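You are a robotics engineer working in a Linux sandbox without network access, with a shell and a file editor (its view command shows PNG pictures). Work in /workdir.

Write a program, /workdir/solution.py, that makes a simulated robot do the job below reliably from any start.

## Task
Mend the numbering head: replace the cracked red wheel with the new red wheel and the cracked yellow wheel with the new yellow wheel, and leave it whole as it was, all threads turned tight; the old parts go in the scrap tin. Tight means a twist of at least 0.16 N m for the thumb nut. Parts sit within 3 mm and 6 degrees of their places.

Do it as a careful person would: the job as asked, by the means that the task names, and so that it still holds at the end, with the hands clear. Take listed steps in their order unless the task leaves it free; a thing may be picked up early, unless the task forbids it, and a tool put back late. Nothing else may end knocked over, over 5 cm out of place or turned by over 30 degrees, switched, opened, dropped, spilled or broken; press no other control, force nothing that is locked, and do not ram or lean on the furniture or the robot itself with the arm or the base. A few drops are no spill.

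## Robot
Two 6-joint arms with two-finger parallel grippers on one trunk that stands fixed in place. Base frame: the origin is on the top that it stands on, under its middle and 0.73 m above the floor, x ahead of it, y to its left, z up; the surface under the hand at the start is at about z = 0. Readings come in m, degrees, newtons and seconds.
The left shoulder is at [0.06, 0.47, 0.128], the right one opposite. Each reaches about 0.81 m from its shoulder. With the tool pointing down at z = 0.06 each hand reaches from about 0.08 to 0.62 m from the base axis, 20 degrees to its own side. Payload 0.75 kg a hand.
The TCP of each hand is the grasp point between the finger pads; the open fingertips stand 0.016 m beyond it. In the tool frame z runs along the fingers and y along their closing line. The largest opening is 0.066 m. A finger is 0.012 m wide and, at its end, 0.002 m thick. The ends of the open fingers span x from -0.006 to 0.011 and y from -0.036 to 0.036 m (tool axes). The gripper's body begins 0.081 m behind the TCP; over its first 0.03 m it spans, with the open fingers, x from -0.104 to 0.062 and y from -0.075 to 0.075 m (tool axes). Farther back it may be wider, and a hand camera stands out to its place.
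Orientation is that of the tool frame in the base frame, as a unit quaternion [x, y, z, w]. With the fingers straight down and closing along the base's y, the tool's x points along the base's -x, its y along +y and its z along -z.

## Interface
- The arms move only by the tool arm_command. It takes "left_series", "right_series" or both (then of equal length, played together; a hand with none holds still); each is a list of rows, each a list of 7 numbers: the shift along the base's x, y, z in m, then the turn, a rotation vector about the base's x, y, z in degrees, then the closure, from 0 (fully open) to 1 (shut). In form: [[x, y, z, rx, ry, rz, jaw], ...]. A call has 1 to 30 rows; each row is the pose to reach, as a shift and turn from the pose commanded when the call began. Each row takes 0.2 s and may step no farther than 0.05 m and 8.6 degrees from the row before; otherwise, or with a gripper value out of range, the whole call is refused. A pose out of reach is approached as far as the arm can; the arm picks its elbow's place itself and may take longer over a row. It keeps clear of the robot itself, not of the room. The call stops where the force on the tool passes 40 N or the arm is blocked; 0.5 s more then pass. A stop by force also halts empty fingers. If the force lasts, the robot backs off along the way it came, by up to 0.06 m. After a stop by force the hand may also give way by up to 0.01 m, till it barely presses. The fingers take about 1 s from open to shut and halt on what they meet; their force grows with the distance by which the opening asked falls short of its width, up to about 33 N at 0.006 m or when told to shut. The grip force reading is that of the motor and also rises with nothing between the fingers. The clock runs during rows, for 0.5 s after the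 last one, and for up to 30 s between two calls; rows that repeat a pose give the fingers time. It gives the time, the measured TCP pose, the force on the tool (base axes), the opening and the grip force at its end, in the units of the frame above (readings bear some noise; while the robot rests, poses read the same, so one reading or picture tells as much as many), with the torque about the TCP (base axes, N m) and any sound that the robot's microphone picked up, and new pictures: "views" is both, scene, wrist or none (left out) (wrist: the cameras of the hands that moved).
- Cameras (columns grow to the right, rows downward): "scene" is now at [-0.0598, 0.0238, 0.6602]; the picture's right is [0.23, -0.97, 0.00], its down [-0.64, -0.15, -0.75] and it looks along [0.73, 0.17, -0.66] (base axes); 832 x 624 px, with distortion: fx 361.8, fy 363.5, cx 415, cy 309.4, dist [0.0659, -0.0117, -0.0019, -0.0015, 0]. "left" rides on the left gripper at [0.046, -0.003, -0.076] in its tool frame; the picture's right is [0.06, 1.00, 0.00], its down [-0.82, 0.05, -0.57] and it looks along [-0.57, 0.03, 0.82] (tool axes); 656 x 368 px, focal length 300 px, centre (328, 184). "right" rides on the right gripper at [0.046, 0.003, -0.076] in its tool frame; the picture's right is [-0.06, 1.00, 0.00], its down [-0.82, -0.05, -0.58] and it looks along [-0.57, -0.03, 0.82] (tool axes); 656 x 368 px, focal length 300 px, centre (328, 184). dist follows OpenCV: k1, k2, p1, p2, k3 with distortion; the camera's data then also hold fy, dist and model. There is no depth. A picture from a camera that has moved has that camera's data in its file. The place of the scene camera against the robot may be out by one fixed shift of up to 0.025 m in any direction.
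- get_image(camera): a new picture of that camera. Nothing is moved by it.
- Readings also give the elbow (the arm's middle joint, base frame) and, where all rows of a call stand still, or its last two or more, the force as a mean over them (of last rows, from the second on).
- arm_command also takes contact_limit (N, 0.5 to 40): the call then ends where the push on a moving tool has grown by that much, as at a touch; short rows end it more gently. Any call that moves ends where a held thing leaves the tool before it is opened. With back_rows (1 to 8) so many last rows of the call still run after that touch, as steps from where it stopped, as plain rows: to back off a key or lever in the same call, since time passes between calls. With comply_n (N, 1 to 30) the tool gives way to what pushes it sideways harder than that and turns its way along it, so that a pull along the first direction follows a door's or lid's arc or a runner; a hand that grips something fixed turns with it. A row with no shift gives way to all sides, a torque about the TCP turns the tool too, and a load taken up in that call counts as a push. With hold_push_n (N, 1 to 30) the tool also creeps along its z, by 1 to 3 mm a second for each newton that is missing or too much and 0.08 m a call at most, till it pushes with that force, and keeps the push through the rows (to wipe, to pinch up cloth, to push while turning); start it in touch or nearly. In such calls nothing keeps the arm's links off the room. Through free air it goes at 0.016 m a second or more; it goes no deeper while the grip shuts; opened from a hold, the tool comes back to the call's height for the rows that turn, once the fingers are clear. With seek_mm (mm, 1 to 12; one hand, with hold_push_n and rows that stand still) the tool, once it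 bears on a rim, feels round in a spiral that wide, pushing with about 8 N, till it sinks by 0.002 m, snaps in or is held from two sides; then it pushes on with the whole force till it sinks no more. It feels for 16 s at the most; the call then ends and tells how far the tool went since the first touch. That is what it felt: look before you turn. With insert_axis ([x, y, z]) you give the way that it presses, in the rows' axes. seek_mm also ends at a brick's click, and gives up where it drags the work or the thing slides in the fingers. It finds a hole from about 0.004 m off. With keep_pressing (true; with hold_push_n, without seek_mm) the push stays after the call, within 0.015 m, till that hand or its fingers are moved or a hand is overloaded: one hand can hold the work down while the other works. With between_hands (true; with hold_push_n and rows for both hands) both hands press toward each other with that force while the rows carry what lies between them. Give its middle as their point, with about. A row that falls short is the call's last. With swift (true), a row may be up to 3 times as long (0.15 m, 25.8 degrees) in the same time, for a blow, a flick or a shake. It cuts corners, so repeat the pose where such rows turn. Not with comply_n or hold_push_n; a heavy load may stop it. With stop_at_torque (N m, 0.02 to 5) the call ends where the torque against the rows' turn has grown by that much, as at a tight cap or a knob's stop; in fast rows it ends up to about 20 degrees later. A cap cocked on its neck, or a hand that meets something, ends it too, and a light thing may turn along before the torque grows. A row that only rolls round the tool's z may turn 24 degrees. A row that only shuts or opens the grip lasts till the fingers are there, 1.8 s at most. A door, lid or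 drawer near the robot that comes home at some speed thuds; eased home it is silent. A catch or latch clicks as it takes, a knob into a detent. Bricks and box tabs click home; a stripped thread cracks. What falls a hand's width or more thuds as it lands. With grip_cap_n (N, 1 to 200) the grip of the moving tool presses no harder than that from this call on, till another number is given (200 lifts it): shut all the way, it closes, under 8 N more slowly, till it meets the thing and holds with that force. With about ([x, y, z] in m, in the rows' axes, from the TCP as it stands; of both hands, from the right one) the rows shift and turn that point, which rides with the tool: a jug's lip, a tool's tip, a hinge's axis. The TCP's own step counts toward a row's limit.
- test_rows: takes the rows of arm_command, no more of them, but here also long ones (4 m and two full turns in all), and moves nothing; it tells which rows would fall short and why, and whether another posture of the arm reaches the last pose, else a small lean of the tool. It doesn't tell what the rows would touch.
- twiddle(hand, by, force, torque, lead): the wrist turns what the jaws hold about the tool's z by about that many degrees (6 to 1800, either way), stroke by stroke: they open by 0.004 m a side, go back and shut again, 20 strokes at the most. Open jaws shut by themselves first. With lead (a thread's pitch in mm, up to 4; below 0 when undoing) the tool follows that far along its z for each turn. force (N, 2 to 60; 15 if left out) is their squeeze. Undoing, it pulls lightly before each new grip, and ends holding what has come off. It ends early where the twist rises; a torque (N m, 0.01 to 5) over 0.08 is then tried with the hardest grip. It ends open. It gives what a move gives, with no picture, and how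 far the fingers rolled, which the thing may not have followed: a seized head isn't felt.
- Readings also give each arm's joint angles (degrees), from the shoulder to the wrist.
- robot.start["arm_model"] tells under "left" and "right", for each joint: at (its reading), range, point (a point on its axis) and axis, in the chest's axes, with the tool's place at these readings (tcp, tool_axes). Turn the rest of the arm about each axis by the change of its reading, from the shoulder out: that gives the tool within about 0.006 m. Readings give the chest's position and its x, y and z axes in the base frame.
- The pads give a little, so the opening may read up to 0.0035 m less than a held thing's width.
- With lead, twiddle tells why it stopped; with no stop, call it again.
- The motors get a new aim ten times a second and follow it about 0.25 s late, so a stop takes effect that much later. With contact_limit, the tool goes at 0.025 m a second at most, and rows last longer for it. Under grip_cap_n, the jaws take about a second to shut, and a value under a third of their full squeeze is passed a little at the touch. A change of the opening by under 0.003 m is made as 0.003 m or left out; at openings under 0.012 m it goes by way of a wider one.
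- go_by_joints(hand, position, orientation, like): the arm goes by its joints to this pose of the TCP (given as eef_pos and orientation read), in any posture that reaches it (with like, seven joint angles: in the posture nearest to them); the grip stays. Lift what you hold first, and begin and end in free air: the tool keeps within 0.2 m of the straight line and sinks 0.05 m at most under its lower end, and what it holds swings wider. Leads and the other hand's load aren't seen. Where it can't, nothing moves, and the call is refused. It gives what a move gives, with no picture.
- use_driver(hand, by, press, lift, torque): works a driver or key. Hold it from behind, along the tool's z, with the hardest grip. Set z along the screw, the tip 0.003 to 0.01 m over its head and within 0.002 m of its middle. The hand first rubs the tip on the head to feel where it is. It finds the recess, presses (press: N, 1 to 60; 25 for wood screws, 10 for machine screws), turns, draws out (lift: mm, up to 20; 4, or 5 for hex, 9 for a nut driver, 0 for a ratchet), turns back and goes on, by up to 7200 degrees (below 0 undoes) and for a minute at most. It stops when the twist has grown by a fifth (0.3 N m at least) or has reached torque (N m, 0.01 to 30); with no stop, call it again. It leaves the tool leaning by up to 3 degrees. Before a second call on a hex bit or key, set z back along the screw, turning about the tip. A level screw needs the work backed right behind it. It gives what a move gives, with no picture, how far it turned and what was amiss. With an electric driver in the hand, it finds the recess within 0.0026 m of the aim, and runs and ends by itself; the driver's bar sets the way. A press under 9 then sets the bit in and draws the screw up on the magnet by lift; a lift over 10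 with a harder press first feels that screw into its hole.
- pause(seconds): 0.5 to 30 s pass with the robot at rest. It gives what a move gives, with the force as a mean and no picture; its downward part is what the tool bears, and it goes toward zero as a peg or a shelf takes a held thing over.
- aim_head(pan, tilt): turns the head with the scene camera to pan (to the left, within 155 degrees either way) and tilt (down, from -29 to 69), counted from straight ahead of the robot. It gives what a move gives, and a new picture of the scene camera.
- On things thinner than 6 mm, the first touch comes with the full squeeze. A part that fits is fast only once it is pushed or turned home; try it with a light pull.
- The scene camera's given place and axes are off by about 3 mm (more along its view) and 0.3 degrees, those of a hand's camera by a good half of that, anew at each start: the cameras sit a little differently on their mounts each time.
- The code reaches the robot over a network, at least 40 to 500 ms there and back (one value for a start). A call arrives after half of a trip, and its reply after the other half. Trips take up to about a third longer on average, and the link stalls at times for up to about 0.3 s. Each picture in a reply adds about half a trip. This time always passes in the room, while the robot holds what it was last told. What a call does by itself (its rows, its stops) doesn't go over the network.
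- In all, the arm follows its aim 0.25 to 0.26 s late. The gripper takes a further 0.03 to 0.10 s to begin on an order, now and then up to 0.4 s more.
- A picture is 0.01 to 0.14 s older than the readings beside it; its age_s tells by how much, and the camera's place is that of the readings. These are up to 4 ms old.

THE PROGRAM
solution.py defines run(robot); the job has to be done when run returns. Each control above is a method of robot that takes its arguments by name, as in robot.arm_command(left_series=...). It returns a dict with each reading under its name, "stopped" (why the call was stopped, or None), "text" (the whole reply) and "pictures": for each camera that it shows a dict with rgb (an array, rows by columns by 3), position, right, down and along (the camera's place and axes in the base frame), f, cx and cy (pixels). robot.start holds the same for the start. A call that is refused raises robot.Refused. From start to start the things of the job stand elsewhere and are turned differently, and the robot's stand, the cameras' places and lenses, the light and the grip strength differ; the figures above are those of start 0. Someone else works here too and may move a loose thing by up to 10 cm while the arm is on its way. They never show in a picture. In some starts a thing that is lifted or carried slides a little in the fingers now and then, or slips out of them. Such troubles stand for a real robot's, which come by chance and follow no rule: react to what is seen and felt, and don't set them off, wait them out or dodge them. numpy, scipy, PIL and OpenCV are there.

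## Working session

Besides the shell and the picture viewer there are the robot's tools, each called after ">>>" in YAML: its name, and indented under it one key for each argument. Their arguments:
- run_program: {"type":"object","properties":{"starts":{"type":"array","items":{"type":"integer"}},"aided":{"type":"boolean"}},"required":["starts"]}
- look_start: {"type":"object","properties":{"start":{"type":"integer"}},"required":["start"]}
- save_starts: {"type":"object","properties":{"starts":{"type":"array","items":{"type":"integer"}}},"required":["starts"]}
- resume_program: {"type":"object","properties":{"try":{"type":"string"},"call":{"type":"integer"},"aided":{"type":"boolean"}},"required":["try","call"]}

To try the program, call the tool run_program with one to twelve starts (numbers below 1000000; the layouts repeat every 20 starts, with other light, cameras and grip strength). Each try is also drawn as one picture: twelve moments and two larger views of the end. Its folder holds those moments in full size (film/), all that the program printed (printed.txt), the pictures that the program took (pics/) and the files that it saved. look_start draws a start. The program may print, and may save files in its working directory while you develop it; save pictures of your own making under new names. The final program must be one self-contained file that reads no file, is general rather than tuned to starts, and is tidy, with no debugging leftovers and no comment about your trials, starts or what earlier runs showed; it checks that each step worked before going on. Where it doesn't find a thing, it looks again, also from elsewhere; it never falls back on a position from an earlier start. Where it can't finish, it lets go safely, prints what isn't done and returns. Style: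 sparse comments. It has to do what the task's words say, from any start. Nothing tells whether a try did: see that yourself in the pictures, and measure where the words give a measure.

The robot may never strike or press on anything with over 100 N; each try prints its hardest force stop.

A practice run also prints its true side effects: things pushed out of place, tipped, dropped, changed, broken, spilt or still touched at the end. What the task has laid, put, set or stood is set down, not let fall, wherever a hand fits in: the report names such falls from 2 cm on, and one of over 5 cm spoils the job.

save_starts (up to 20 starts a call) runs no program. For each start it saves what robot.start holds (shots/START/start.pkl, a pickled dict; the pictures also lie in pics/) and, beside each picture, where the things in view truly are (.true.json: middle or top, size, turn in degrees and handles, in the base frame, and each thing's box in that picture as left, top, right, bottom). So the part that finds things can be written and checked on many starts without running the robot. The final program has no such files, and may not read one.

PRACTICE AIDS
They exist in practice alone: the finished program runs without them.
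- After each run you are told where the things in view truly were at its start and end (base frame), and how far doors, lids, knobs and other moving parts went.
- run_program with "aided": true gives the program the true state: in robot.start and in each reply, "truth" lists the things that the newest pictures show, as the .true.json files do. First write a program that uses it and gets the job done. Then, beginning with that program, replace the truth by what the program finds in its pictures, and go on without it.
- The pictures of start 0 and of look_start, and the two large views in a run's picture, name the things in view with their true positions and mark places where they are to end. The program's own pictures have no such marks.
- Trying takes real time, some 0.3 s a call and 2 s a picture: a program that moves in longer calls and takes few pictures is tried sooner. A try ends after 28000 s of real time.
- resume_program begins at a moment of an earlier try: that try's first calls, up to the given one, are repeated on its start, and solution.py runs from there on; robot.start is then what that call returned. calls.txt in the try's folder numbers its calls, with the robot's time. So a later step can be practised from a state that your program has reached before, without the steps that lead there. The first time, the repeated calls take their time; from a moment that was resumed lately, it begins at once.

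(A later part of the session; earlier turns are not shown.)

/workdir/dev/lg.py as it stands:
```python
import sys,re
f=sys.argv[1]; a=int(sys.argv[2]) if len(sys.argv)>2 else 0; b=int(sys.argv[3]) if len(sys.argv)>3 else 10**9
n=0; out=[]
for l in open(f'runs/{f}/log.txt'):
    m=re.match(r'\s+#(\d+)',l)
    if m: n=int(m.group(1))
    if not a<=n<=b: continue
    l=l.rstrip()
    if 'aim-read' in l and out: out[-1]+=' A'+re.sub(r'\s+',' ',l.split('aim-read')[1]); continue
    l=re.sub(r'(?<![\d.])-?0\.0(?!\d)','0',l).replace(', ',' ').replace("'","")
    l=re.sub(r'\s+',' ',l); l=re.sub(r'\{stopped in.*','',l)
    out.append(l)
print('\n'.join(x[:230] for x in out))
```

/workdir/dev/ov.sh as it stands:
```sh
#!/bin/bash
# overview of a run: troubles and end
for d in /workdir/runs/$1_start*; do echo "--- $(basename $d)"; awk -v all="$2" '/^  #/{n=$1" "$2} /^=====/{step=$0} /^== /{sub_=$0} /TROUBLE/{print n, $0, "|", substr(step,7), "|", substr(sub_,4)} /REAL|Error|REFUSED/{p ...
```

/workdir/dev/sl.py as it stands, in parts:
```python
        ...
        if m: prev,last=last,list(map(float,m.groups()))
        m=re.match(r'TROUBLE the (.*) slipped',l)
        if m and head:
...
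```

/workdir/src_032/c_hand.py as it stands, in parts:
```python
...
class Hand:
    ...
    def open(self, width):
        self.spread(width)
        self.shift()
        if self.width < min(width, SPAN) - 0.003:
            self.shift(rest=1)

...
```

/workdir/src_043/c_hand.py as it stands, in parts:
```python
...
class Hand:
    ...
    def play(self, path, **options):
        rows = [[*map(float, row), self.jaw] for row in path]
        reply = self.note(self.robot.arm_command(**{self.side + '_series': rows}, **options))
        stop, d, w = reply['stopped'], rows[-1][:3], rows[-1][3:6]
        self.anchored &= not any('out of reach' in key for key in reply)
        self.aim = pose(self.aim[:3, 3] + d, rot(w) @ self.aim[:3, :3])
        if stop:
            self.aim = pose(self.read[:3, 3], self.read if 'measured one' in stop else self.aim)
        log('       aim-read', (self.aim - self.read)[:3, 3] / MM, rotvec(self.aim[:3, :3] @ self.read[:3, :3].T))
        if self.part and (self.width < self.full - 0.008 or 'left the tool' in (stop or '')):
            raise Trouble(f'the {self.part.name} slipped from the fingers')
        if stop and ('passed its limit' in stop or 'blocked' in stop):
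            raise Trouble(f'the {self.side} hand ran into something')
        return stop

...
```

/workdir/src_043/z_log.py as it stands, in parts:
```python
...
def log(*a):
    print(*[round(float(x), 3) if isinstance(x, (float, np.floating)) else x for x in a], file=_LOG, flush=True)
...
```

>>> run_program:
  starts: [143,144,145,146,147,148,149,150,151,152,153,154]

```text
start 143: the program ran to its end; ended at 721 s after 556 calls; force stops 0; side effects: none; picture: runs/043_start143/film.png
truly, at the start (base frame, m): white wheel middle [0.325, -0.016, 0.041], turned -97.0 degrees; red wheel middle [0.346, 0.096, 0.012], turned -132.0 degrees; blue wheel middle [0.325, -0.016, 0.067], turned -97.0 degrees; yellow wheel middle [0.41, 0.283, 0.012], turned 18.0 degrees; end plate middle [0.324, -0.024, 0.092], turned -97.0 degrees; thumb nut middle [0.325, -0.016, 0.104], turned -97.0 degrees; cracked red wheel middle [0.325, -0.016, 0.054], turned -97.0 degrees; cracked yellow wheel middle [0.325, -0.016, 0.08], turned -97.0 degrees; scrap tin top [0.354, -0.223, 0.01], turned -97.0 degrees; scrap tin middle [0.354, -0.223, 0.017], turned -97.0 degrees; service block middle [0.325, -0.016, 0.057], turned -97.0 degrees; grey baize board middle [0.325, -0.016, 0.0], turned -97.0 degrees; leaflet middle [0.565, -0.18, 0.133], turned -98.0 degrees; sleeve heat sealer bar middle [0.61, 0.176, 0.091], turned to -0.0 degrees (shut 0.0, open 24.0); postage printer print key middle [0.501, -0.526, 0.125], slid to -0.0 (shut 0.0, open 0.003); sleeve heat sealer middle [0.599, 0.177, 0.032], turned -97.0 degrees
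truly, at the end (base frame, m): white wheel middle [0.328, -0.017, 0.041], turned -99.0 degrees; red wheel middle [0.328, -0.017, 0.054], turned -99.0 degrees; blue wheel middle [0.328, -0.016, 0.067], turned -99.0 degrees; yellow wheel middle [0.328, -0.017, 0.08], turned -99.0 degrees; end plate middle [0.327, -0.024, 0.092], turned -100.0 degrees; thumb nut middle [0.328, -0.017, 0.104], turned 48.0 degrees; cracked red wheel middle [0.356, -0.201, 0.016], turned -114.0 degrees; cracked yellow wheel middle [0.349, -0.253, 0.016], turned -116.0 degrees; scrap tin top [0.354, -0.222, 0.01], turned -97.0 degrees; library seal press lever middle [0.33, 0.442, 0.127], turned to -0.0 degrees (shut 0.0, open 26.0); library seal press seal die middle [0.357, 0.438, 0.053], slid to -0.0 (shut 0.0, open 0.016); postage printer print key middle [0.501, -0.526, 0.125], slid to -0.0 (shut 0.0, open 0.003); hole punch lever middle [0.358, 0.63, 0.069], turned to -0.0 degrees (shut 0.0, open 20.0); library seal press middle [0.357, 0.438, 0.044], turned -97.0 degrees; numbering press knob middle [0.211, -0.702, 0.069], turned to -0.0 degrees (shut 0.0, open 18.0); hole punch middle [0.357, 0.63, 0.025], turned -97.0 degrees
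truly, parts that move: sleeve heat sealer bar turns from 0 (shut) to 24 (open) degrees: -0 at the start, -0 to -0 on the way, -0 at the end; postage printer print key slides from 0 (shut) to 3 (open) mm: -0 at the start, -0 to -0 on the way, -0 at the end; library seal press lever turns from 0 (shut) to 26 (open) degrees: -0 at the start, -0 to -0 on the way, -0 at the end; library seal press seal die slides from 0 (shut) to 16 (open) mm: -0 at the start, -0 to -0 on the way, -0 at the end; hole punch lever turns from 0 (shut) to 20 (open) degrees: -0 at the start, -0 to -0 on the way, -0 at the end; numbering press knob turns from 0 (shut) to 18 (open) degrees: -0 at the start, -0 to -0 on the way, -0 at the end; coin counting bank zero key slides from 0 (shut) to 3 (open) mm: -0 at the start, -0 to -0 on the way, -0 at the end

start 144: the program ran to its end; ended at 856 s after 554 calls; force stops 0; side effects: none; picture: runs/043_start144/film.png
truly, at the start (base frame, m): white wheel middle [0.362, 0.107, 0.048], turned -97.0 degrees; red wheel middle [0.476, 0.186, 0.018], turned -60.0 degrees; blue wheel middle [0.362, 0.107, 0.075], turned -97.0 degrees; yellow wheel middle [0.45, 0.39, 0.018], turned 134.0 degrees; end plate middle [0.361, 0.099, 0.101], turned -97.0 degrees; thumb nut middle [0.362, 0.107, 0.114], turned -97.0 degrees; cracked red wheel middle [0.362, 0.107, 0.061], turned -97.0 degrees; cracked yellow wheel middle [0.362, 0.107, 0.089], turned -97.0 degrees; scrap tin top [0.391, -0.094, 0.015], turned -97.0 degrees; scrap tin middle [0.391, -0.094, 0.022], turned -97.0 degrees; service block middle [0.362, 0.107, 0.064], turned -97.0 degrees; grey baize board middle [0.362, 0.107, 0.005], turned -97.0 degrees; leaflet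 middle [0.616, -0.078, 0.122], turned -103.0 degrees; sleeve heat sealer bar middle [0.647, 0.299, 0.096], turned to -0.0 degrees (shut 0.0, open 24.0); library seal press lever middle [0.366, 0.565, 0.132], turned to -0.0 degrees (shut 0.0, open 26.0); sleeve heat sealer middle [0.636, 0.301, 0.038], turned -97.0 degrees
truly, at the end (base frame, m): white wheel middle [0.361, 0.108, 0.048], turned -97.0 degrees; red wheel middle [0.362, 0.107, 0.061], turned -98.0 degrees; blue wheel middle [0.362, 0.107, 0.075], turned -98.0 degrees; yellow wheel middle [0.361, 0.107, 0.089], turned -98.0 degrees; end plate middle [0.361, 0.1, 0.101], turned -97.0 degrees; thumb nut middle [0.362, 0.107, 0.114], turned -55.0 degrees; cracked red wheel middle [0.396, -0.063, 0.022], turned -116.0 degrees; cracked yellow wheel middle [0.387, -0.121, 0.022], turned -151.0 degrees; scrap tin top [0.391, -0.094, 0.015], turned -97.0 degrees; library seal press lever middle [0.366, 0.565, 0.132], turned to -0.0 degrees (shut 0.0, open 26.0); numbering press knob middle [0.248, -0.579, 0.075], turned to -0.0 degrees (shut 0.0, open 18.0); library seal press seal die middle [0.393, 0.562, 0.058], slid to -0.0 (shut 0.0, open 0.016); numbering press middle [0.251, -0.579, 0.043], turned -97.0 degrees; library seal press middle [0.393, 0.562, 0.05], turned -97.0 degrees; postage printer print key middle [0.537, -0.403, 0.13], slid to -0.0 (shut 0.0, open 0.003); postage printer middle [0.55, -0.404, 0.062], turned -97.0 degrees
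truly, parts that move: sleeve heat sealer bar turns from 0 (shut) to 24 (open) degrees: -0 at the start, -0 to -0 on the way, -0 at the end; library seal press lever turns from 0 (shut) to 26 (open) degrees: -0 at the start, -0 to -0 on the way, -0 at the end; library seal press seal die slides from 0 (shut) to 16 (open) mm: -0 at the start, -0 to -0 on the way, -0 at the end; postage printer print key slides from 0 (shut) to 3 (open) mm: -0 at the start, -0 to -0 on the way, -0 at the end; hole punch lever turns from 0 (shut) to 20 (open) degrees: -0 at the start, -0 to -0 on the way, -0 at the end; numbering press knob turns from 0 (shut) to 18 (open) degrees: -0 at the start, -0 to -0 on the way, -0 at the end; coin counting bank zero key slides from 0 (shut) to 3 (open) mm: -0 at the start, -0 to -0 on the way, -0 at the end

start 145: the program ran to its end; ended at 820 s after 605 calls; force stops 0; side effects: none; picture: runs/043_start145/film.png
truly, at the start (base frame, m): white wheel middle [0.322, 0.088, 0.043], turned -85.0 degrees; red wheel middle [0.388, 0.194, 0.013], turned 175.0 degrees; blue wheel middle [0.322, 0.088, 0.07], turned -85.0 degrees; yellow wheel middle [0.244, 0.368, 0.013], turned 71.0 degrees; end plate middle [0.323, 0.08, 0.096], turned -85.0 degrees; thumb nut middle [0.322, 0.088, 0.109], turned -85.0 degrees; cracked red wheel middle [0.322, 0.088, 0.056], turned -85.0 degrees; cracked yellow wheel middle [0.322, 0.088, 0.084], turned -85.0 degrees; scrap tin top [0.395, -0.107, 0.01], turned -85.0 degrees; numbering press knob middle [0.356, -0.606, 0.07], turned to -0.0 degrees (shut 0.0, open 18.0); postage printer print key middle [0.602, -0.373, 0.125], slid to -0.0 (shut 0.0, open 0.003); numbering press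 middle [0.36, -0.606, 0.038], turned -85.0 degrees; sleeve heat sealer bar middle [0.56, 0.336, 0.091], turned to -0.0 degrees (shut 0.0, open 24.0); service block middle [0.322, 0.088, 0.059], turned -85.0 degrees; grey baize board middle [0.322, 0.088, 0.001], turned -85.0 degrees; postage printer middle [0.614, -0.372, 0.058], turned -85.0 degrees
truly, at the end (base frame, m): white wheel middle [0.323, 0.088, 0.043], turned -85.0 degrees; red wheel middle [0.323, 0.088, 0.056], turned -85.0 degrees; blue wheel middle [0.323, 0.088, 0.07], turned -85.0 degrees; yellow wheel middle [0.323, 0.088, 0.084], turned -85.0 degrees; end plate middle [0.324, 0.08, 0.096], turned -86.0 degrees; thumb nut middle [0.323, 0.088, 0.109], turned 51.0 degrees; cracked red wheel middle [0.395, -0.084, 0.017], turned -104.0 degrees; cracked yellow wheel middle [0.4, -0.138, 0.017], turned -103.0 degrees; scrap tin top [0.395, -0.108, 0.01], turned -85.0 degrees; library seal press lever middle [0.23, 0.537, 0.128], turned to -0.0 degrees (shut 0.0, open 26.0); library seal press seal die middle [0.257, 0.539, 0.054], slid to -0.0 (shut 0.0, open 0.016); numbering press knob middle [0.356, -0.606, 0.07], turned to -0.0 degrees (shut 0.0, open 18.0); library seal press middle [0.257, 0.539, 0.045], turned -85.0 degrees; coin counting bank zero key middle [0.462, 0.613, 0.075], slid to -0.0 (shut 0.0, open 0.003); numbering press middle [0.36, -0.606, 0.038], turned -85.0 degrees; postage printer print key middle [0.602, -0.373, 0.125], slid to -0.0 (shut 0.0, open 0.003)
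truly, parts that move: numbering press knob turns from 0 (shut) to 18 (open) degrees: -0 at the start, -0 to -0 on the way, -0 at the end; postage printer print key slides from 0 (shut) to 3 (open) mm: -0 at the start, -0 to -0 on the way, -0 at the end; sleeve heat sealer bar turns from 0 (shut) to 24 (open) degrees: -0 at the start, -0 to -0 on the way, -0 at the end; library seal press lever turns from 0 (shut) to 26 (open) degrees: -0 at the start, -0 to -0 on the way, -0 at the end; library seal press seal die slides from 0 (shut) to 16 (open) mm: -0 at the start, -0 to -0 on the way, -0 at the end; coin counting bank zero key slides from 0 (shut) to 3 (open) mm: -0 at the start, -0 to -0 on the way, -0 at the end; hole punch lever turns from 0 (shut) to 20 (open) degrees: -0 at the start, -0 to -0 on the way, -0 at the end; coin counting bank lid turns from 0 (shut) to 100 (open) degrees: -0 at the start, -0 to -0 on the way, -0 at the end

start 146: the program ran to its end; ended at 706 s after 552 calls; force stops 0; side effects: none; picture: runs/043_start146/film.png
truly, at the start (base frame, m): white wheel middle [0.354, 0.194, 0.042], turned -91.0 degrees; red wheel middle [0.365, 0.329, 0.014], turned 49.0 degrees; blue wheel middle [0.354, 0.194, 0.068], turned -91.0 degrees; yellow wheel middle [0.358, 0.442, 0.014], turned 65.0 degrees; end plate middle [0.354, 0.187, 0.093], turned -91.0 degrees; thumb nut middle [0.354, 0.194, 0.106], turned -91.0 degrees; cracked red wheel middle [0.354, 0.194, 0.055], turned -91.0 degrees; cracked yellow wheel middle [0.354, 0.194, 0.081], turned -91.0 degrees; scrap tin top [0.406, -0.006, 0.011], turned -91.0 degrees; scrap tin middle [0.406, -0.006, 0.017], turned -91.0 degrees; service block middle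 [0.354, 0.194, 0.058], turned -91.0 degrees; grey baize board middle [0.354, 0.194, 0.001], turned -91.0 degrees; leaflet middle [0.62, 0.068, 0.118], turned -85.0 degrees; library seal press lever middle [0.311, 0.65, 0.128], turned to -0.0 degrees (shut 0.0, open 26.0); sleeve heat sealer bar middle [0.617, 0.415, 0.091], turned to -0.0 degrees (shut 0.0, open 24.0); postage printer print key middle [0.582, -0.295, 0.125], slid to -0.0 (shut 0.0, open 0.003)
truly, at the end (base frame, m): white wheel middle [0.352, 0.193, 0.042], turned -93.0 degrees; red wheel middle [0.352, 0.193, 0.055], turned -96.0 degrees; blue wheel middle [0.352, 0.193, 0.068], turned -94.0 degrees; yellow wheel middle [0.352, 0.192, 0.081], turned -94.0 degrees; end plate middle [0.351, 0.185, 0.093], turned -94.0 degrees; thumb nut middle [0.352, 0.193, 0.106], turned -138.0 degrees; cracked red wheel middle [0.404, 0.026, 0.017], turned -73.0 degrees; cracked yellow wheel middle [0.405, -0.03, 0.017], turned 144.0 degrees; scrap tin top [0.406, -0.006, 0.011], turned -91.0 degrees; numbering press knob middle [0.313, -0.5, 0.07], turned to -0.0 degrees (shut 0.0, open 18.0); library seal press lever middle [0.311, 0.65, 0.128], turned to -0.0 degrees (shut 0.0, open 26.0); numbering press middle [0.316, -0.5, 0.038], turned -91.0 degrees; library seal press seal die middle [0.338, 0.65, 0.054], slid to -0.0 (shut 0.0, open 0.016); library seal press middle [0.338, 0.65, 0.045], turned -91.0 degrees; postage printer print key middle [0.582, -0.295, 0.125], slid to -0.0 (shut 0.0, open 0.003); service block middle [0.352, 0.193, 0.058], turned -94.0 degrees
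truly, parts that move: library seal press lever turns from 0 (shut) to 26 (open) degrees: -0 at the start, -0 to -0 on the way, -0 at the end; sleeve heat sealer bar turns from 0 (shut) to 24 (open) degrees: -0 at the start, -0 to -0 on the way, -0 at the end; postage printer print key slides from 0 (shut) to 3 (open) mm: -0 at the start, -0 to -0 on the way, -0 at the end; library seal press seal die slides from 0 (shut) to 16 (open) mm: -0 at the start, -0 to -0 on the way, -0 at the end; numbering press knob turns from 0 (shut) to 18 (open) degrees: -0 at the start, -0 to -0 on the way, -0 at the end; coin counting bank zero key slides from 0 (shut) to 3 (open) mm: -0 at the start, -0 to -0 on the way, -0 at the end

start 147: the program ran to its end; ended at 1146 s after 643 calls; force stops 0; side effects: none; picture: runs/043_start147/film.png
truly, at the start (base frame, m): white wheel middle [0.353, 0.197, 0.041], turned -91.0 degrees; red wheel middle [0.398, 0.333, 0.014], turned -65.0 degrees; blue wheel middle [0.353, 0.197, 0.067], turned -91.0 degrees; yellow wheel middle [0.328, 0.508, 0.014], turned -42.0 degrees; end plate middle [0.353, 0.19, 0.091], turned -91.0 degrees; thumb nut middle [0.353, 0.197, 0.104], turned -91.0 degrees; cracked red wheel middle [0.353, 0.197, 0.054], turned -91.0 degrees; cracked yellow wheel middle [0.353, 0.197, 0.08], turned -91.0 degrees; scrap tin top [0.4, 0.0, 0.011], turned -91.0 degrees; numbering press knob middle [0.308, -0.497, 0.071], turned to -0.0 degrees (shut 0.0, open 18.0); numbering press middle [0.311, -0.497, 0.039], turned -91.0 degrees; postage printer print key middle [0.578, -0.293, 0.126], slid to -0.0 (shut 0.0, open 0.003); postcard bundle middle [0.609, -0.519, 0.051], turned -110.0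 degrees; postcard bundle middle [0.599, -0.508, 0.029], turned -84.0 degrees; postcard bundle middle [0.604, -0.514, 0.007], turned -101.0 degrees; service block middle [0.353, 0.197, 0.057], turned -91.0 degrees
truly, at the end (base frame, m): white wheel middle [0.325, 0.193, 0.041], turned -121.0 degrees; red wheel middle [0.325, 0.193, 0.054], turned -119.0 degrees; blue wheel middle [0.326, 0.193, 0.067], turned -115.0 degrees; yellow wheel middle [0.326, 0.193, 0.08], turned -114.0 degrees; end plate middle [0.322, 0.187, 0.091], turned -121.0 degrees; thumb nut middle [0.326, 0.193, 0.104], turned 173.0 degrees; cracked red wheel middle [0.401, 0.025, 0.018], turned -109.0 degrees; cracked yellow wheel middle [0.399, -0.025, 0.018], turned -109.0 degrees; scrap tin top [0.4, 0.001, 0.011], turned -91.0 degrees; numbering press knob middle [0.308, -0.497, 0.071], turned to -0.0 degrees (shut 0.0, open 18.0); library seal press lever middle [0.312, 0.653, 0.129], turned to -0.0 degrees (shut 0.0, open 26.0); numbering press middle [0.311, -0.497, 0.039], turned -91.0 degrees; library seal press seal die middle [0.339, 0.652, 0.055], slid to -0.0 (shut 0.0, open 0.016); library seal press middle [0.339, 0.652, 0.046], turned -91.0 degrees; postage printer print key middle [0.578, -0.293, 0.126], slid to -0.0 (shut 0.0, open 0.003); service block middle [0.326, 0.193, 0.057], turned -120.0 degrees
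truly, parts that move: numbering press knob turns from 0 (shut) to 18 (open) degrees: -0 at the start, -0 to -0 on the way, -0 at the end; postage printer print key slides from 0 (shut) to 3 (open) mm: -0 at the start, -0 to -0 on the way, -0 at the end; library seal press lever turns from 0 (shut) to 26 (open) degrees: -0 at the start, -0 to -0 on the way, -0 at the end; library seal press seal die slides from 0 (shut) to 16 (open) mm: -0 at the start, -0 to -0 on the way, -0 at the end; sleeve heat sealer bar turns from 0 (shut) to 24 (open) degrees: -0 at the start, -0 to -0 on the way, -0 at the end

start 148: the program ran to its end; ended at 697 s after 573 calls; force stops 0; side effects: none; picture: runs/043_start148/film.png
truly, at the start (base frame, m): white wheel middle [0.319, 0.208, 0.046], turned -92.0 degrees; red wheel middle [0.424, 0.326, 0.017], turned -106.0 degrees; blue wheel middle [0.319, 0.208, 0.074], turned -92.0 degrees; yellow wheel middle [0.438, 0.455, 0.017], turned 58.0 degrees; end plate middle [0.318, 0.2, 0.1], turned -92.0 degrees; thumb nut middle [0.319, 0.208, 0.113], turned -92.0 degrees; cracked red wheel middle [0.319, 0.208, 0.06], turned -92.0 degrees; cracked yellow wheel middle [0.319, 0.208, 0.088], turned -92.0 degrees; scrap tin top [0.362, -0.002, 0.013], turned -92.0 degrees; numbering press knob middle [0.261, -0.486, 0.073], turned to -0.0 degrees (shut 0.0, open 18.0); postcard bundle middle [0.562, -0.513, 0.053], turned -111.0 degrees; numbering press middle [0.264, -0.486, 0.041], turned -92.0 degrees; postcard bundle middle [0.551, -0.502, 0.031], turned -85.0 degrees; postage printer print key middle [0.535, -0.286, 0.128], slid to -0.0 (shut 0.0, open 0.003); postcard bundle middle [0.556, -0.507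, 0.009], turned -102.0 degrees; postage printer middle [0.548, -0.287, 0.061], turned -92.0 degrees
truly, at the end (base frame, m): white wheel middle [0.318, 0.208, 0.046], turned -93.0 degrees; red wheel middle [0.318, 0.207, 0.06], turned -95.0 degrees; blue wheel middle [0.318, 0.207, 0.074], turned -93.0 degrees; yellow wheel middle [0.318, 0.207, 0.088], turned -93.0 degrees; end plate middle [0.318, 0.199, 0.1], turned -93.0 degrees; thumb nut middle [0.318, 0.208, 0.113], turned -123.0 degrees; cracked red wheel middle [0.362, 0.024, 0.02], turned -75.0 degrees; cracked yellow wheel middle [0.362, -0.027, 0.02], turned -75.0 degrees; scrap tin top [0.362, -0.002, 0.013], turned -92.0 degrees; numbering press knob middle [0.261, -0.486, 0.073], turned to -0.0 degrees (shut 0.0, open 18.0); library seal press lever middle [0.286, 0.664, 0.131], turned to -0.0 degrees (shut 0.0, open 26.0); numbering press middle [0.264, -0.486, 0.041], turned -92.0 degrees; library seal press seal die middle [0.313, 0.663, 0.057], slid to -0.0 (shut 0.0, open 0.016); library seal press middle [0.313, 0.663, 0.048], turned -92.0 degrees; postage printer print key middle [0.535, -0.286, 0.128], slid to -0.0 (shut 0.0, open 0.003); postcard bundle middle [0.562, -0.513, 0.053], turned -111.0 degrees
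truly, parts that move: numbering press knob turns from 0 (shut) to 18 (open) degrees: -0 at the start, -0 to -0 on the way, -0 at the end; postage printer print key slides from 0 (shut) to 3 (open) mm: -0 at the start, -0 to -0 on the way, -0 at the end; library seal press lever turns from 0 (shut) to 26 (open) degrees: -0 at the start, -0 to -0 on the way, -0 at the end; library seal press seal die slides from 0 (shut) to 16 (open) mm: -0 at the start, -0 to -0 on the way, -0 at the end; sleeve heat sealer bar turns from 0 (shut) to 24 (open) degrees: -0 at the start, -0 to -0 on the way, -0 at the end

start 149: the program ran to its end; ended at 1041 s after 762 calls; force stops 0; side effects: none; picture: runs/043_start149/film.png
truly, at the start (base frame, m): white wheel middle [0.321, 0.125, 0.039], turned -87.0 degrees; red wheel middle [0.27, 0.317, 0.009], turned 49.0 degrees; blue wheel middle [0.321, 0.125, 0.067], turned -87.0 degrees; yellow wheel middle [0.373, 0.459, 0.009], turned -100.0 degrees; end plate middle [0.322, 0.117, 0.092], turned -87.0 degrees; thumb nut middle [0.321, 0.125, 0.106], turned -87.0 degrees; cracked red wheel middle [0.321, 0.125, 0.053], turned -87.0 degrees; cracked yellow wheel middle [0.321, 0.125, 0.08], turned -87.0 degrees; scrap tin top [0.384, -0.071, 0.006], turned -87.0 degrees; scrap tin middle [0.384, -0.071, 0.012], turned -87.0 degrees; service block middle [0.321, 0.125, 0.056], turned -87.0 degrees; leaflet middle [0.592, -0.022, 0.129], turned -87.0 degrees; grey baize board middle [0.321, 0.125, -0.004], turned -87.0 degrees; sleeve heat sealer bar middle [0.567, 0.365, 0.087], turned to -0.0 degrees (shut 0.0, open 24.0); library seal press lever middle [0.244, 0.577, 0.123], turned to -0.0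 degrees (shut 0.0, open 26.0); picture postcard middle [0.727, -0.037, 0.299], turned -87.0 degrees
truly, at the end (base frame, m): white wheel middle [0.321, 0.125, 0.039], turned -84.0 degrees; red wheel middle [0.321, 0.125, 0.053], turned -87.0 degrees; blue wheel middle [0.322, 0.125, 0.067], turned -87.0 degrees; yellow wheel middle [0.321, 0.125, 0.08], turned -86.0 degrees; end plate middle [0.322, 0.118, 0.092], turned -87.0 degrees; thumb nut middle [0.338, 0.2, 0.018], turned -73.0 degrees; cracked red wheel middle [0.384, -0.057, 0.013], turned -141.0 degrees; cracked yellow wheel middle [0.389, -0.109, 0.013], turned 111.0 degrees; scrap tin top [0.384, -0.072, 0.006], turned -87.0 degrees; library seal press lever middle [0.244, 0.577, 0.123], turned to -0.0 degrees (shut 0.0, open 26.0); library seal press seal die middle [0.271, 0.578, 0.049], slid to -0.0 (shut 0.0, open 0.016); numbering press knob middle [0.331, -0.57, 0.066], turned to -0.0 degrees (shut 0.0, open 18.0); library seal press middle [0.271, 0.578, 0.041], turned -87.0 degrees; numbering press middle [0.334, -0.57, 0.034], turned -87.0 degrees; coin counting bank zero key middle [0.479, 0.645, 0.071], slid to -0.0 (shut 0.0, open 0.003); hole punch lever middle [0.238, 0.766, 0.066], turned to -0.0 degrees (shut 0.0, open 20.0)
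truly, parts that move: sleeve heat sealer bar turns from 0 (shut) to 24 (open) degrees: -0 at the start, -0 to -0 on the way, -0 at the end; library seal press lever turns from 0 (shut) to 26 (open) degrees: -0 at the start, -0 to -0 on the way, -0 at the end; library seal press seal die slides from 0 (shut) to 16 (open) mm: -0 at the start, -0 to -0 on the way, -0 at the end; coin counting bank zero key slides from 0 (shut) to 3 (open) mm: -0 at the start, -0 to -0 on the way, -0 at the end; hole punch lever turns from 0 (shut) to 20 (open) degrees: -0 at the start, -0 to -0 on the way, -0 at the end; numbering press knob turns from 0 (shut) to 18 (open) degrees: -0 at the start, -0 to -0 on the way, -0 at the end; postage printer print key slides from 0 (shut) to 3 (open) mm: -0 at the start, -0 to -0 on the way, -0 at the end
Stopped, as there is no room to grip the thumb nut. Not done: tighten the thumb nut.

start 150: the program ran to its end; ended at 874 s after 662 calls; force stops 0; side effects: none; picture: runs/043_start150/film.png
truly, at the start (base frame, m): white wheel middle [0.307, 0.072, 0.041], turned -87.0 degrees; red wheel middle [0.327, 0.188, 0.012], turned -106.0 degrees; blue wheel middle [0.307, 0.072, 0.067], turned -87.0 degrees; yellow wheel middle [0.345, 0.4, 0.012], turned -107.0 degrees; end plate middle [0.307, 0.064, 0.091], turned -87.0 degrees; thumb nut middle [0.307, 0.072, 0.104], turned -87.0 degrees; cracked red wheel middle [0.307, 0.072, 0.054], turned -87.0 degrees; cracked yellow wheel middle [0.307, 0.072, 0.08], turned -87.0 degrees; scrap tin top [0.371, -0.134, 0.01], turned -87.0 degrees; postage printer print key middle [0.565, -0.401, 0.124], slid to -0.0 (shut 0.0, open 0.003); numbering press knob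 middle [0.309, -0.624, 0.069], turned to -0.0 degrees (shut 0.0, open 18.0); postage printer middle [0.578, -0.401, 0.057], turned -87.0 degrees; numbering press middle [0.313, -0.623, 0.037], turned -87.0 degrees; postcard bundle middle [0.6, -0.615, 0.027], turned -80.0 degrees; postcard bundle middle [0.612, -0.625, 0.049], turned -106.0 degrees; service block middle [0.307, 0.072, 0.057], turned -87.0 degrees
truly, at the end (base frame, m): white wheel middle [0.308, 0.071, 0.041], turned -88.0 degrees; red wheel middle [0.308, 0.071, 0.054], turned -88.0 degrees; blue wheel middle [0.308, 0.071, 0.067], turned -90.0 degrees; yellow wheel middle [0.308, 0.071, 0.08], turned -90.0 degrees; end plate middle [0.308, 0.063, 0.091], turned -88.0 degrees; thumb nut middle [0.308, 0.071, 0.104], turned 45.0 degrees; cracked red wheel middle [0.37, -0.102, 0.017], turned -178.0 degrees; cracked yellow wheel middle [0.372, -0.163, 0.017], turned -177.0 degrees; scrap tin top [0.371, -0.135, 0.01], turned -87.0 degrees; library seal press lever middle [0.236, 0.53, 0.127], turned to -0.0 degrees (shut 0.0, open 26.0); library seal press seal die middle [0.263, 0.53, 0.053], slid to -0.0 (shut 0.0, open 0.016); numbering press knob middle [0.309, -0.624, 0.069], turned to -0.0 degrees (shut 0.0, open 18.0); library seal press middle [0.263, 0.53, 0.044], turned -89.0 degrees; coin counting bank zero key middle [0.47, 0.59, 0.074], slid to -0.0 (shut 0.0, open 0.003); numbering press middle [0.313, -0.623, 0.037], turned -87.0 degrees; postage printer print key middle [0.565, -0.401, 0.124], slid to -0.0 (shut 0.0, open 0.003)
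truly, parts that move: postage printer print key slides from 0 (shut) to 3 (open) mm: -0 at the start, -0 to -0 on the way, -0 at the end; numbering press knob turns from 0 (shut) to 18 (open) degrees: -0 at the start, -0 to -0 on the way, -0 at the end; library seal press lever turns from 0 (shut) to 26 (open) degrees: -0 at the start, -0 to -0 on the way, -0 at the end; library seal press seal die slides from 0 (shut) to 16 (open) mm: -0 at the start, -0 to -0 on the way, -0 at the end; coin counting bank zero key slides from 0 (shut) to 3 (open) mm: -0 at the start, -0 to -0 on the way, -0 at the end; hole punch lever turns from 0 (shut) to 20 (open) degrees: -0 at the start, -0 to -0 on the way, -0 at the end; sleeve heat sealer bar turns from 0 (shut) to 24 (open) degrees: -0 at the start, -0 to -0 on the way, -0 at the end

start 151: the program ran to its end; ended at 868 s after 661 calls; force stops 0; side effects: none; picture: runs/043_start151/film.png
truly, at the start (base frame, m): white wheel middle [0.333, 0.077, 0.047], turned -94.0 degrees; red wheel middle [0.445, 0.157, 0.018], turned -36.0 degrees; blue wheel middle [0.333, 0.077, 0.074], turned -94.0 degrees; yellow wheel middle [0.473, 0.355, 0.018], turned 32.0 degrees; end plate middle [0.332, 0.069, 0.099], turned -94.0 degrees; thumb nut middle [0.333, 0.077, 0.113], turned -94.0 degrees; cracked red wheel middle [0.333, 0.077, 0.061], turned -94.0 degrees; cracked yellow wheel middle [0.333, 0.077, 0.088], turned -94.0 degrees; scrap tin top [0.37, -0.127, 0.015], turned -94.0 degrees; service block middle [0.333, 0.077, 0.063], turned -94.0 degrees; scrap tin middle [0.37, -0.127, 0.023], turned -94.0 degrees; grey baize board middle [0.333, 0.077, 0.005], turned -94.0 degrees; leaflet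 middle [0.577, -0.091, 0.138], turned -94.0 degrees; sleeve heat sealer bar middle [0.608, 0.283, 0.096], turned to -0.0 degrees (shut 0.0, open 24.0); library seal press lever middle [0.315, 0.534, 0.132], turned to -0.0 degrees (shut 0.0, open 26.0); sleeve heat sealer middle [0.597, 0.283, 0.038], turned -94.0 degrees
truly, at the end (base frame, m): white wheel middle [0.333, 0.076, 0.047], turned -95.0 degrees; red wheel middle [0.334, 0.076, 0.061], turned -95.0 degrees; blue wheel middle [0.334, 0.076, 0.074], turned -95.0 degrees; yellow wheel middle [0.334, 0.076, 0.088], turned -95.0 degrees; end plate middle [0.333, 0.068, 0.099], turned -95.0 degrees; thumb nut middle [0.334, 0.076, 0.113], turned 119.0 degrees; cracked red wheel middle [0.374, -0.104, 0.022], turned -112.0 degrees; cracked yellow wheel middle [0.369, -0.157, 0.022], turned -148.0 degrees; scrap tin top [0.37, -0.127, 0.015], turned -94.0 degrees; library seal press lever middle [0.315, 0.534, 0.132], turned to -0.0 degrees (shut 0.0, open 26.0); library seal press seal die middle [0.342, 0.532, 0.059], slid to -0.0 (shut 0.0, open 0.016); numbering press knob middle [0.253, -0.614, 0.075], turned to -0.0 degrees (shut 0.0, open 18.0); library seal press middle [0.342, 0.532, 0.05], turned -94.0 degrees; postage printer print key middle [0.533, -0.424, 0.13], slid to -0.0 (shut 0.0, open 0.003); numbering press middle [0.256, -0.614, 0.043], turned -94.0 degrees; coin counting bank zero key middle [0.556, 0.572, 0.08], slid to -0.0 (shut 0.0, open 0.003)
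truly, parts that move: sleeve heat sealer bar turns from 0 (shut) to 24 (open) degrees: -0 at the start, -0 to -0 on the way, -0 at the end; library seal press lever turns from 0 (shut) to 26 (open) degrees: -0 at the start, -0 to -0 on the way, -0 at the end; library seal press seal die slides from 0 (shut) to 16 (open) mm: -0 at the start, -0 to -0 on the way, -0 at the end; hole punch lever turns from 0 (shut) to 20 (open) degrees: -0 at the start, -0 to -0 on the way, -0 at the end; postage printer print key slides from 0 (shut) to 3 (open) mm: -0 at the start, -0 to -0 on the way, -0 at the end; coin counting bank zero key slides from 0 (shut) to 3 (open) mm: -0 at the start, -0 to -0 on the way, -0 at the end; numbering press knob turns from 0 (shut) to 18 (open) degrees: -0 at the start, -0 to -0 on the way, -0 at the end

start 152: the program ran to its end; ended at 808 s after 622 calls; force stops 0; side effects: none; picture: runs/043_start152/film.png
truly, at the start (base frame, m): white wheel middle [0.336, 0.127, 0.046], turned -92.0 degrees; red wheel middle [0.364, 0.254, 0.016], turned -92.0 degrees; blue wheel middle [0.336, 0.127, 0.074], turned -92.0 degrees; yellow wheel middle [0.368, 0.46, 0.013], turned -14.0 degrees; end plate middle [0.336, 0.119, 0.1], turned -92.0 degrees; thumb nut middle [0.336, 0.127, 0.113], turned -92.0 degrees; cracked red wheel middle [0.336, 0.127, 0.06], turned -92.0 degrees; cracked yellow wheel middle [0.336, 0.127, 0.088], turned -92.0 degrees; scrap tin top [0.382, -0.071, 0.014], turned -92.0 degrees; scrap tin middle [0.382, -0.071, 0.021], turned -92.0 degrees; service block middle [0.336, 0.127, 0.063], turned -92.0 degrees; grey baize board middle [0.336, 0.127, 0.003], turned -92.0 degrees; leaflet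 middle [0.584, -0.034, 0.134], turned -92.0 degrees; sleeve heat sealer bar middle [0.605, 0.34, 0.094], turned to -0.0 degrees (shut 0.0, open 24.0); library seal press lever middle [0.305, 0.584, 0.13], turned to -0.0 degrees (shut 0.0, open 26.0); sleeve heat sealer middle [0.594, 0.341, 0.036], turned -92.0 degrees
truly, at the end (base frame, m): white wheel middle [0.337, 0.126, 0.046], turned -91.0 degrees; red wheel middle [0.336, 0.126, 0.06], turned -91.0 degrees; blue wheel middle [0.336, 0.126, 0.074], turned -91.0 degrees; yellow wheel middle [0.336, 0.126, 0.088], turned -91.0 degrees; end plate middle [0.336, 0.118, 0.1], turned -91.0 degrees; thumb nut middle [0.336, 0.126, 0.113], turned 114.0 degrees; cracked red wheel middle [0.386, -0.038, 0.021], turned -75.0 degrees; cracked yellow wheel middle [0.377, -0.098, 0.021], turned 178.0 degrees; scrap tin top [0.382, -0.072, 0.014], turned -92.0 degrees; library seal press lever middle [0.305, 0.584, 0.13], turned to -0.0 degrees (shut 0.0, open 26.0); numbering press knob middle [0.276, -0.566, 0.073], turned to -0.0 degrees (shut 0.0, open 18.0); library seal press seal die middle [0.332, 0.583, 0.056], slid to 0.0 (shut 0.0, open 0.016); numbering press middle [0.279, -0.566, 0.041], turned -92.0 degrees; library seal press middle [0.332, 0.583, 0.048], turned -92.0 degrees; postage printer print key middle [0.551, -0.368, 0.128], slid to -0.0 (shut 0.0, open 0.003); coin counting bank zero key middle [0.545, 0.628, 0.078], slid to -0.0 (shut 0.0, open 0.003)
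truly, parts that move: sleeve heat sealer bar turns from 0 (shut) to 24 (open) degrees: -0 at the start, -0 to -0 on the way, -0 at the end; library seal press lever turns from 0 (shut) to 26 (open) degrees: -0 at the start, -0 to -0 on the way, -0 at the end; library seal press seal die slides from 0 (shut) to 16 (open) mm: -0 at the start, -0 to -0 on the way, 0 at the end; postage printer print key slides from 0 (shut) to 3 (open) mm: -0 at the start, -0 to -0 on the way, -0 at the end; coin counting bank zero key slides from 0 (shut) to 3 (open) mm: -0 at the start, -0 to -0 on the way, -0 at the end; hole punch lever turns from 0 (shut) to 20 (open) degrees: -0 at the start, -0 to -0 on the way, -0 at the end; numbering press knob turns from 0 (shut) to 18 (open) degrees: -0 at the start, -0 to -0 on the way, -0 at the end

start 153: the program ran to its end; ended at 673 s after 554 calls; force stops 0; side effects: none; picture: runs/043_start153/film.png
truly, at the start (base frame, m): white wheel middle [0.317, 0.157, 0.042], turned -88.0 degrees; red wheel middle [0.393, 0.311, 0.014], turned -150.0 degrees; blue wheel middle [0.317, 0.157, 0.069], turned -88.0 degrees; yellow wheel middle [0.357, 0.49, 0.011], turned 141.0 degrees; end plate middle [0.317, 0.15, 0.093], turned -88.0 degrees; thumb nut middle [0.317, 0.157, 0.106], turned -88.0 degrees; cracked red wheel middle [0.317, 0.157, 0.055], turned -88.0 degrees; cracked yellow wheel middle [0.317, 0.157, 0.082], turned -88.0 degrees; scrap tin top [0.376, -0.035, 0.011], turned -88.0 degrees; scrap tin middle [0.376, -0.035, 0.018], turned -88.0 degrees; sleeve heat sealer bar middle [0.568, 0.392, 0.093], turned to -0.0 degrees (shut 0.0, open 24.0); service block middle [0.317, 0.157, 0.058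], turned -88.0 degrees; grey baize board middle [0.317, 0.157, 0.002], turned -88.0 degrees; leaflet middle [0.563, 0.024, 0.121], turned -88.0 degrees; sleeve heat sealer middle [0.557, 0.392, 0.034], turned -88.0 degrees; library seal press lever middle [0.249, 0.61, 0.129], turned to -0.0 degrees (shut 0.0, open 26.0)
truly, at the end (base frame, m): white wheel middle [0.314, 0.157, 0.042], turned -90.0 degrees; red wheel middle [0.315, 0.157, 0.055], turned -90.0 degrees; blue wheel middle [0.314, 0.157, 0.069], turned -90.0 degrees; yellow wheel middle [0.314, 0.157, 0.082], turned -90.0 degrees; end plate middle [0.314, 0.149, 0.093], turned -92.0 degrees; thumb nut middle [0.314, 0.157, 0.106], turned -160.0 degrees; cracked red wheel middle [0.376, -0.005, 0.018], turned -69.0 degrees; cracked yellow wheel middle [0.381, -0.066, 0.018], turned -178.0 degrees; scrap tin top [0.376, -0.035, 0.011], turned -88.0 degrees; library seal press lever middle [0.249, 0.61, 0.129], turned to -0.0 degrees (shut 0.0, open 26.0); numbering press knob middle [0.314, -0.538, 0.071], turned to -0.0 degrees (shut 0.0, open 18.0); library seal press seal die middle [0.276, 0.611, 0.055], slid to -0.0 (shut 0.0, open 0.016); numbering press middle [0.317, -0.538, 0.039], turned -88.0 degrees; library seal press middle [0.276, 0.611, 0.046], turned -88.0 degrees; sleeve heat sealer bar middle [0.568, 0.392, 0.093], turned to -0.0 degrees (shut 0.0, open 24.0); coin counting bank zero key middle [0.484, 0.674, 0.076], slid to -0.0 (shut 0.0, open 0.003)
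truly, parts that move: sleeve heat sealer bar turns from 0 (shut) to 24 (open) degrees: -0 at the start, -0 to -0 on the way, -0 at the end; library seal press lever turns from 0 (shut) to 26 (open) degrees: -0 at the start, -0 to -0 on the way, -0 at the end; library seal press seal die slides from 0 (shut) to 16 (open) mm: -0 at the start, -0 to -0 on the way, -0 at the end; numbering press knob turns from 0 (shut) to 18 (open) degrees: -0 at the start, -0 to -0 on the way, -0 at the end; coin counting bank zero key slides from 0 (shut) to 3 (open) mm: -0 at the start, -0 to -0 on the way, -0 at the end; postage printer print key slides from 0 (shut) to 3 (open) mm: -0 at the start, -0 to -0 on the way, -0 at the end; coin counting bank lid turns from 0 (shut) to 100 (open) degrees: -0 at the start, -0 to -0 on the way, -0 at the end

start 154: the program ran to its end; ended at 785 s after 544 calls; force stops 0; side effects: none; picture: runs/043_start154/film.png
truly, at the start (base frame, m): white wheel middle [0.31, 0.087, 0.042], turned -86.0 degrees; red wheel middle [0.3, 0.263, 0.013], turned -105.0 degrees; blue wheel middle [0.31, 0.087, 0.069], turned -86.0 degrees; yellow wheel middle [0.36, 0.373, 0.013], turned 104.0 degrees; end plate middle [0.31, 0.079, 0.093], turned -86.0 degrees; thumb nut middle [0.31, 0.087, 0.106], turned -86.0 degrees; cracked red wheel middle [0.31, 0.087, 0.055], turned -86.0 degrees; cracked yellow wheel middle [0.31, 0.087, 0.082], turned -86.0 degrees; scrap tin top [0.374, -0.112, 0.01], turned -86.0 degrees; postage printer print key middle [0.578, -0.381, 0.125], slid to -0.0 (shut 0.0, open 0.003); numbering press knob middle [0.327, -0.609, 0.069], turned to -0.0 degrees (shut 0.0, open 18.0); service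 block middle [0.31, 0.087, 0.058], turned -86.0 degrees; grey baize board middle [0.31, 0.087, 0.0], turned -86.0 degrees; numbering press middle [0.33, -0.608, 0.037], turned -86.0 degrees; postage printer middle [0.59, -0.38, 0.057], turned -86.0 degrees; sleeve heat sealer bar middle [0.553, 0.329, 0.091], turned to -0.0 degrees (shut 0.0, open 24.0)
truly, at the end (base frame, m): white wheel middle [0.305, 0.092, 0.042], turned -86.0 degrees; red wheel middle [0.305, 0.092, 0.055], turned -86.0 degrees; blue wheel middle [0.306, 0.091, 0.069], turned -86.0 degrees; yellow wheel middle [0.306, 0.092, 0.082], turned -86.0 degrees; end plate middle [0.307, 0.084, 0.093], turned -86.0 degrees; thumb nut middle [0.306, 0.092, 0.106], turned -129.0 degrees; cracked red wheel middle [0.375, -0.093, 0.017], turned -142.0 degrees; cracked yellow wheel middle [0.379, -0.143, 0.017], turned -69.0 degrees; scrap tin top [0.374, -0.112, 0.01], turned -86.0 degrees; library seal press lever middle [0.228, 0.537, 0.127], turned to -0.0 degrees (shut 0.0, open 26.0); library seal press seal die middle [0.255, 0.539, 0.053], slid to -0.0 (shut 0.0, open 0.016); numbering press knob middle [0.327, -0.609, 0.069], turned to -0.0 degrees (shut 0.0, open 18.0); library seal press middle [0.255, 0.539, 0.044], turned -86.0 degrees; coin counting bank zero key middle [0.462, 0.608, 0.074], slid to -0.0 (shut 0.0, open 0.003); numbering press middle [0.33, -0.608, 0.037], turned -86.0 degrees; hole punch lever middle [0.22, 0.727, 0.069], turned to -0.0 degrees (shut 0.0, open 20.0)
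truly, parts that move: postage printer print key slides from 0 (shut) to 3 (open) mm: -0 at the start, -0 to -0 on the way, -0 at the end; numbering press knob turns from 0 (shut) to 18 (open) degrees: -0 at the start, -0 to -0 on the way, -0 at the end; sleeve heat sealer bar turns from 0 (shut) to 24 (open) degrees: -0 at the start, -0 to -0 on the way, -0 at the end; library seal press lever turns from 0 (shut) to 26 (open) degrees: -0 at the start, -0 to -0 on the way, -0 at the end; library seal press seal die slides from 0 (shut) to 16 (open) mm: -0 at the start, -0 to -0 on the way, -0 at the end; coin counting bank zero key slides from 0 (shut) to 3 (open) mm: -0 at the start, -0 to -0 on the way, -0 at the end; hole punch lever turns from 0 (shut) to 20 (open) degrees: -0 at the start, -0 to -0 on the way, -0 at the end
```

```bash
cd /workdir; dev/ov.sh 043 | grep -v REAL | cut -d'|' -f1,2 | cut -c1-110 | uniq -f2 | tr '\n' ';' | sed 's/--- /\n/g; s/TROUBLE the //g; s/ from the fingers//g'; echo; awk '/^  #/{n=$1} /^  head /{gsub(/[\[\],]/,""); if (!p || ($7-p)^2>9) print n,$2,$3,$7; p=$7}' runs/043_start147/log.txt | tr '\n' ';'
```

```text
043_start143;#466 787 head is not where it was | tighten the thumb nut ;
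043_start148;#242 318 TROUBLE something is in the way of the cracked yellow wheel | scrap the cracked yellow wheel ;#563 742 thumb nut slipped | tighten the thumb nut ;#603 799 thumb nut is nowhere to be seen | find the thumb nut ;#643 864 thumb nut is nowhere to be seen | tighten the thumb nut ;#741 1012 TROUBLE something is in the way of the left hand | tighten the thumb nut ;#757 1035 TROUBLE there is no room to grip the thumb nut | tighten the thumb nut ;
043_start150;#141 184 thumb nut slipped | take off the thumb nut ;#296 357 cracked red wheel does not lie in the tin | scrap the cracked red wheel ;#379 469 yellow wheel slipped | put on the yellow wheel ;
043_start153;#339 405 yellow wheel is not where it was | put on the yellow wheel ;
043_start154;
```

```bash
cd /workdir && cat > dev/hd.py <<'E'
import sys,re
p=None;n=0
for l in open(f'runs/{sys.argv[1]}/log.txt'):
    m=re.match(r'\s+#(\d+)',l)
    if m: n=m.group(1)
    m=re.match(r'\s*head \[([^\]]+)\]',l)
    if m:
        v=eval(m.group(1))
        if p is None or abs(v[5]-p[5])>3 or abs(v[0]-p[0])+abs(v[1]-p[1])>7: print(n,v[:2],v[5],end='; ')
        p=v
print()
E
python dev/hd.py 043_start147; python dev/hd.py 043_start154; dev/ov.sh 043 | sed -n '/start147/,/start148/p' | cut -c1-120;  python dev/lg.py 043_start147 440 462 | grep -v "see \|held\|taken" | sed 's/ A \[.*//; s/ z \[[^]]*\]//; s/{the left tool went since the first touch//' | cut -c1-150
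```

```text
6 (353.1, 197.6) -90.6; 470 (330.9, 197.4) -112.1; 531 (323.7, 195.0) -118.8; 
7 (311.9, 94.7) -87.6; 95 (308.3, 98.5) -88.5; 
--- 043_start147
#466 787 TROUBLE the head is not where it was | tighten the thumb nut | grasp thumb nut left [0.0, 0.0, 21.5, 0.0, 0.0, 
#643 1146 REAL 2983.611 CPU 28.401 23:30:56
--- 043_start148
 #440 704 L (1r [-0.5 0.9 -11.9 0.2 0 0.5]) > p [343.1 198.2 138.4] y97.3 F [-0.4 0.3 0.1] T-0.02 w24.6/33
 #441 705 L (1r [-0.2 -0.1 -4.0 -0.1 0 0.1]) > p [343.4 197.8 134.4] y97.4 F [0.4 0.3 1.6] T-0.04 w24.6/33
 rel [0.1 0.6 101.1 0.1 0 0] level 109.814 seat 102.5
 #442 706 L (1r [-0.4 0.1 -4.0 -0.1 0 0]) > p [343.3 197.1 132.0] y97.2 F [-0.4 -1.0 8.5] T-0.04 w24.3/33
 rel [0.8 0.7 98.7 0.1 0 -0.2] level 107.207 seat 102.5
 #443 724 L (4r [0 0 0 0 0 0]) > p [343.5 196.9 131.5] y97.1 F [-0.8 -1.7 6.6] T-0.40 w24.3/33 {hold_push_n: 6 seek_mm: 3} : [0.0001 -0.0001 -0.0005]}
 #444 725 L (1r [0 0 -4.0 0.5 0.2 0.2]) > p [343.5 197.0 131.5] y97.2 F [2.6 -6.3 10.9] T-0.23 w24.0/33
 rel [1.3 1.2 98.2 -1.0 -0.8 -0.2] level 106.666 seat 102.5
 #445 742 L (4r [0 0 0 0 0 0]) > p [342.6 194.4 130.8] y101.2 F [1.5 2.1 6.7] T-0.39 w24.0/34 {hold_push_n: 6 seek_mm: 3} : [-0.0006 -0.0029 -0.0007]}
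 #446 743 L (1r [0 0 -4.0 -0.7 0.6 -1.9]) > p [342.7 194.4 130.7] y101.2 F [6.3 5.2 10.0] T-0.06 w24.0/33
 rel [3.2 0.9 97.4 1.0 -1.0 3.8] level 105.803 seat 102.5
 #447 760 L (4r [0 0 0 0 0 0]) > p [338.5 193.6 130.5] y101.6 F [4.2 3.2 6.5] T-0.04 w24.0/33 {hold_push_n: 6 seek_mm: 4.5} : [-0.004 -0.0007 -0.0002]
 #448 761 L (1r [0 0 4.0 0 0 0]) > p [338.5 193.6 130.5] y101.4 F [7.8 0.7 5.2] T0.05 w23.7/33
 #449 762 L (1r [0 0 4.0 0 0 0]) > p [337.8 193.8 130.8] y101.4 F [7.3 -1.8 0.9] T0.03 w23.7/33
 #450 764 L (1r [0.2 -0.1 4.0 0 0 0]) > p [334.6 193.6 131.8] y101.3 F [6.4 -1.2 -3.7] T0.03 w23.7/33
 #451 765 L (1r [1.3 0 4.0 0 0 0]) > p [329.5 191.3 134.3] y100.9 F [4.0 1.0 -1.1] T0.00 w22.8/33
 #452 766 L (1r [3.0 0.8 4.0 0 0 0]) > p [327.5 191.3 137.8] y100.7 F [-1.0 0.6 -1.2] T0.03 w21.6/33
 #453 767 L (1r [3.7 0.8 14.0 0 0 0]) > p [329.5 189.1 150.5] y100.2 F [-0.9 0.9 -2.2] T0.04 w21.6/33
 #454 768 L (1r [11.3 7.6 -12.4 -1.1 -1.4 -2.4]) > p [344.0 194.3 144.5] y97.9 F [0.6 -0.8 -0.5] T0.01 w21.6/33
 #455 769 L (1r [-1.0 3.2 -6.7 0.4 0 -0.4]) > p [341.8 197.1 136.8] y97.4 F [1.1 -1.9 0.1] T0.06 w21.6/33
 #456 770 L (1r [0.8 0.8 0 0.1 -0.2 0]) > p [342.4 197.7 135.3] y97.3 F [1.6 -2.3 0.8] T0.03 w21.6/33
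 #457 772 L (1r [0.2 0.2 -4.0 -0.1 0 0.1]) > p [342.9 197.9 133.6] y97.4 F [2.1 -1.8 -0.2] T0.07 w21.6/33
 rel [0.1 0.3 100.3 -0.1 -0.3 0] level 108.944 seat 102.5
 #458 773 L (1r [-0.1 0.1 -4.0 0.1 0.1 0]) > p [342.7 198.6 130.5] y97.4 F [1.7 -1.5 -0.2] T0.01 w21.6/33
 rel [-0.5 -0.1 97.2 -0.1 -0.3 0] level 105.577 seat 102.5
 #459 774 L (1r [0 0 -4.0 0.1 0.1 0]) > p [343.0 198.1 128.5] y97.4 F [0.1 -0.5 -0.2] T0.03 w21.6/33
 rel [0 0.4 95.2 -0.2 -0.6 0] level 103.405 seat 102.5
 #460 775 L (1r [0 0 -2.8 0.2 0.3 0]) > p [343.1 198.1 128.2] y97.2 F [0.4 -0.6 0.5] T0.02 w21.6/33
 rel [0 0.5 94.9 -0.2 -0.6 -0.2] level 103.079 seat 102.5
 #461 776 L (1r [0 0 -2.5 0.2 0.3 0.1]) > p [343.3 198.0 127.8] y97.5 F [0.5 -0.6 4.8] T0.02 w21.3/33
 rel [0.1 0.7 94.5 -0.5 -0.6 0.1] level 102.644 seat 102.5
== screw
 #462 780 L (13r [0 0 0 -0.1 -9.2 -297.2]) > p [338.4 181.9 119.3] y-105.8 F [-0.5 0.1 -0.7] T-0.04 w20.1/33 {hold_push_n: 7 stop_at_torque: 0.12} sto
```

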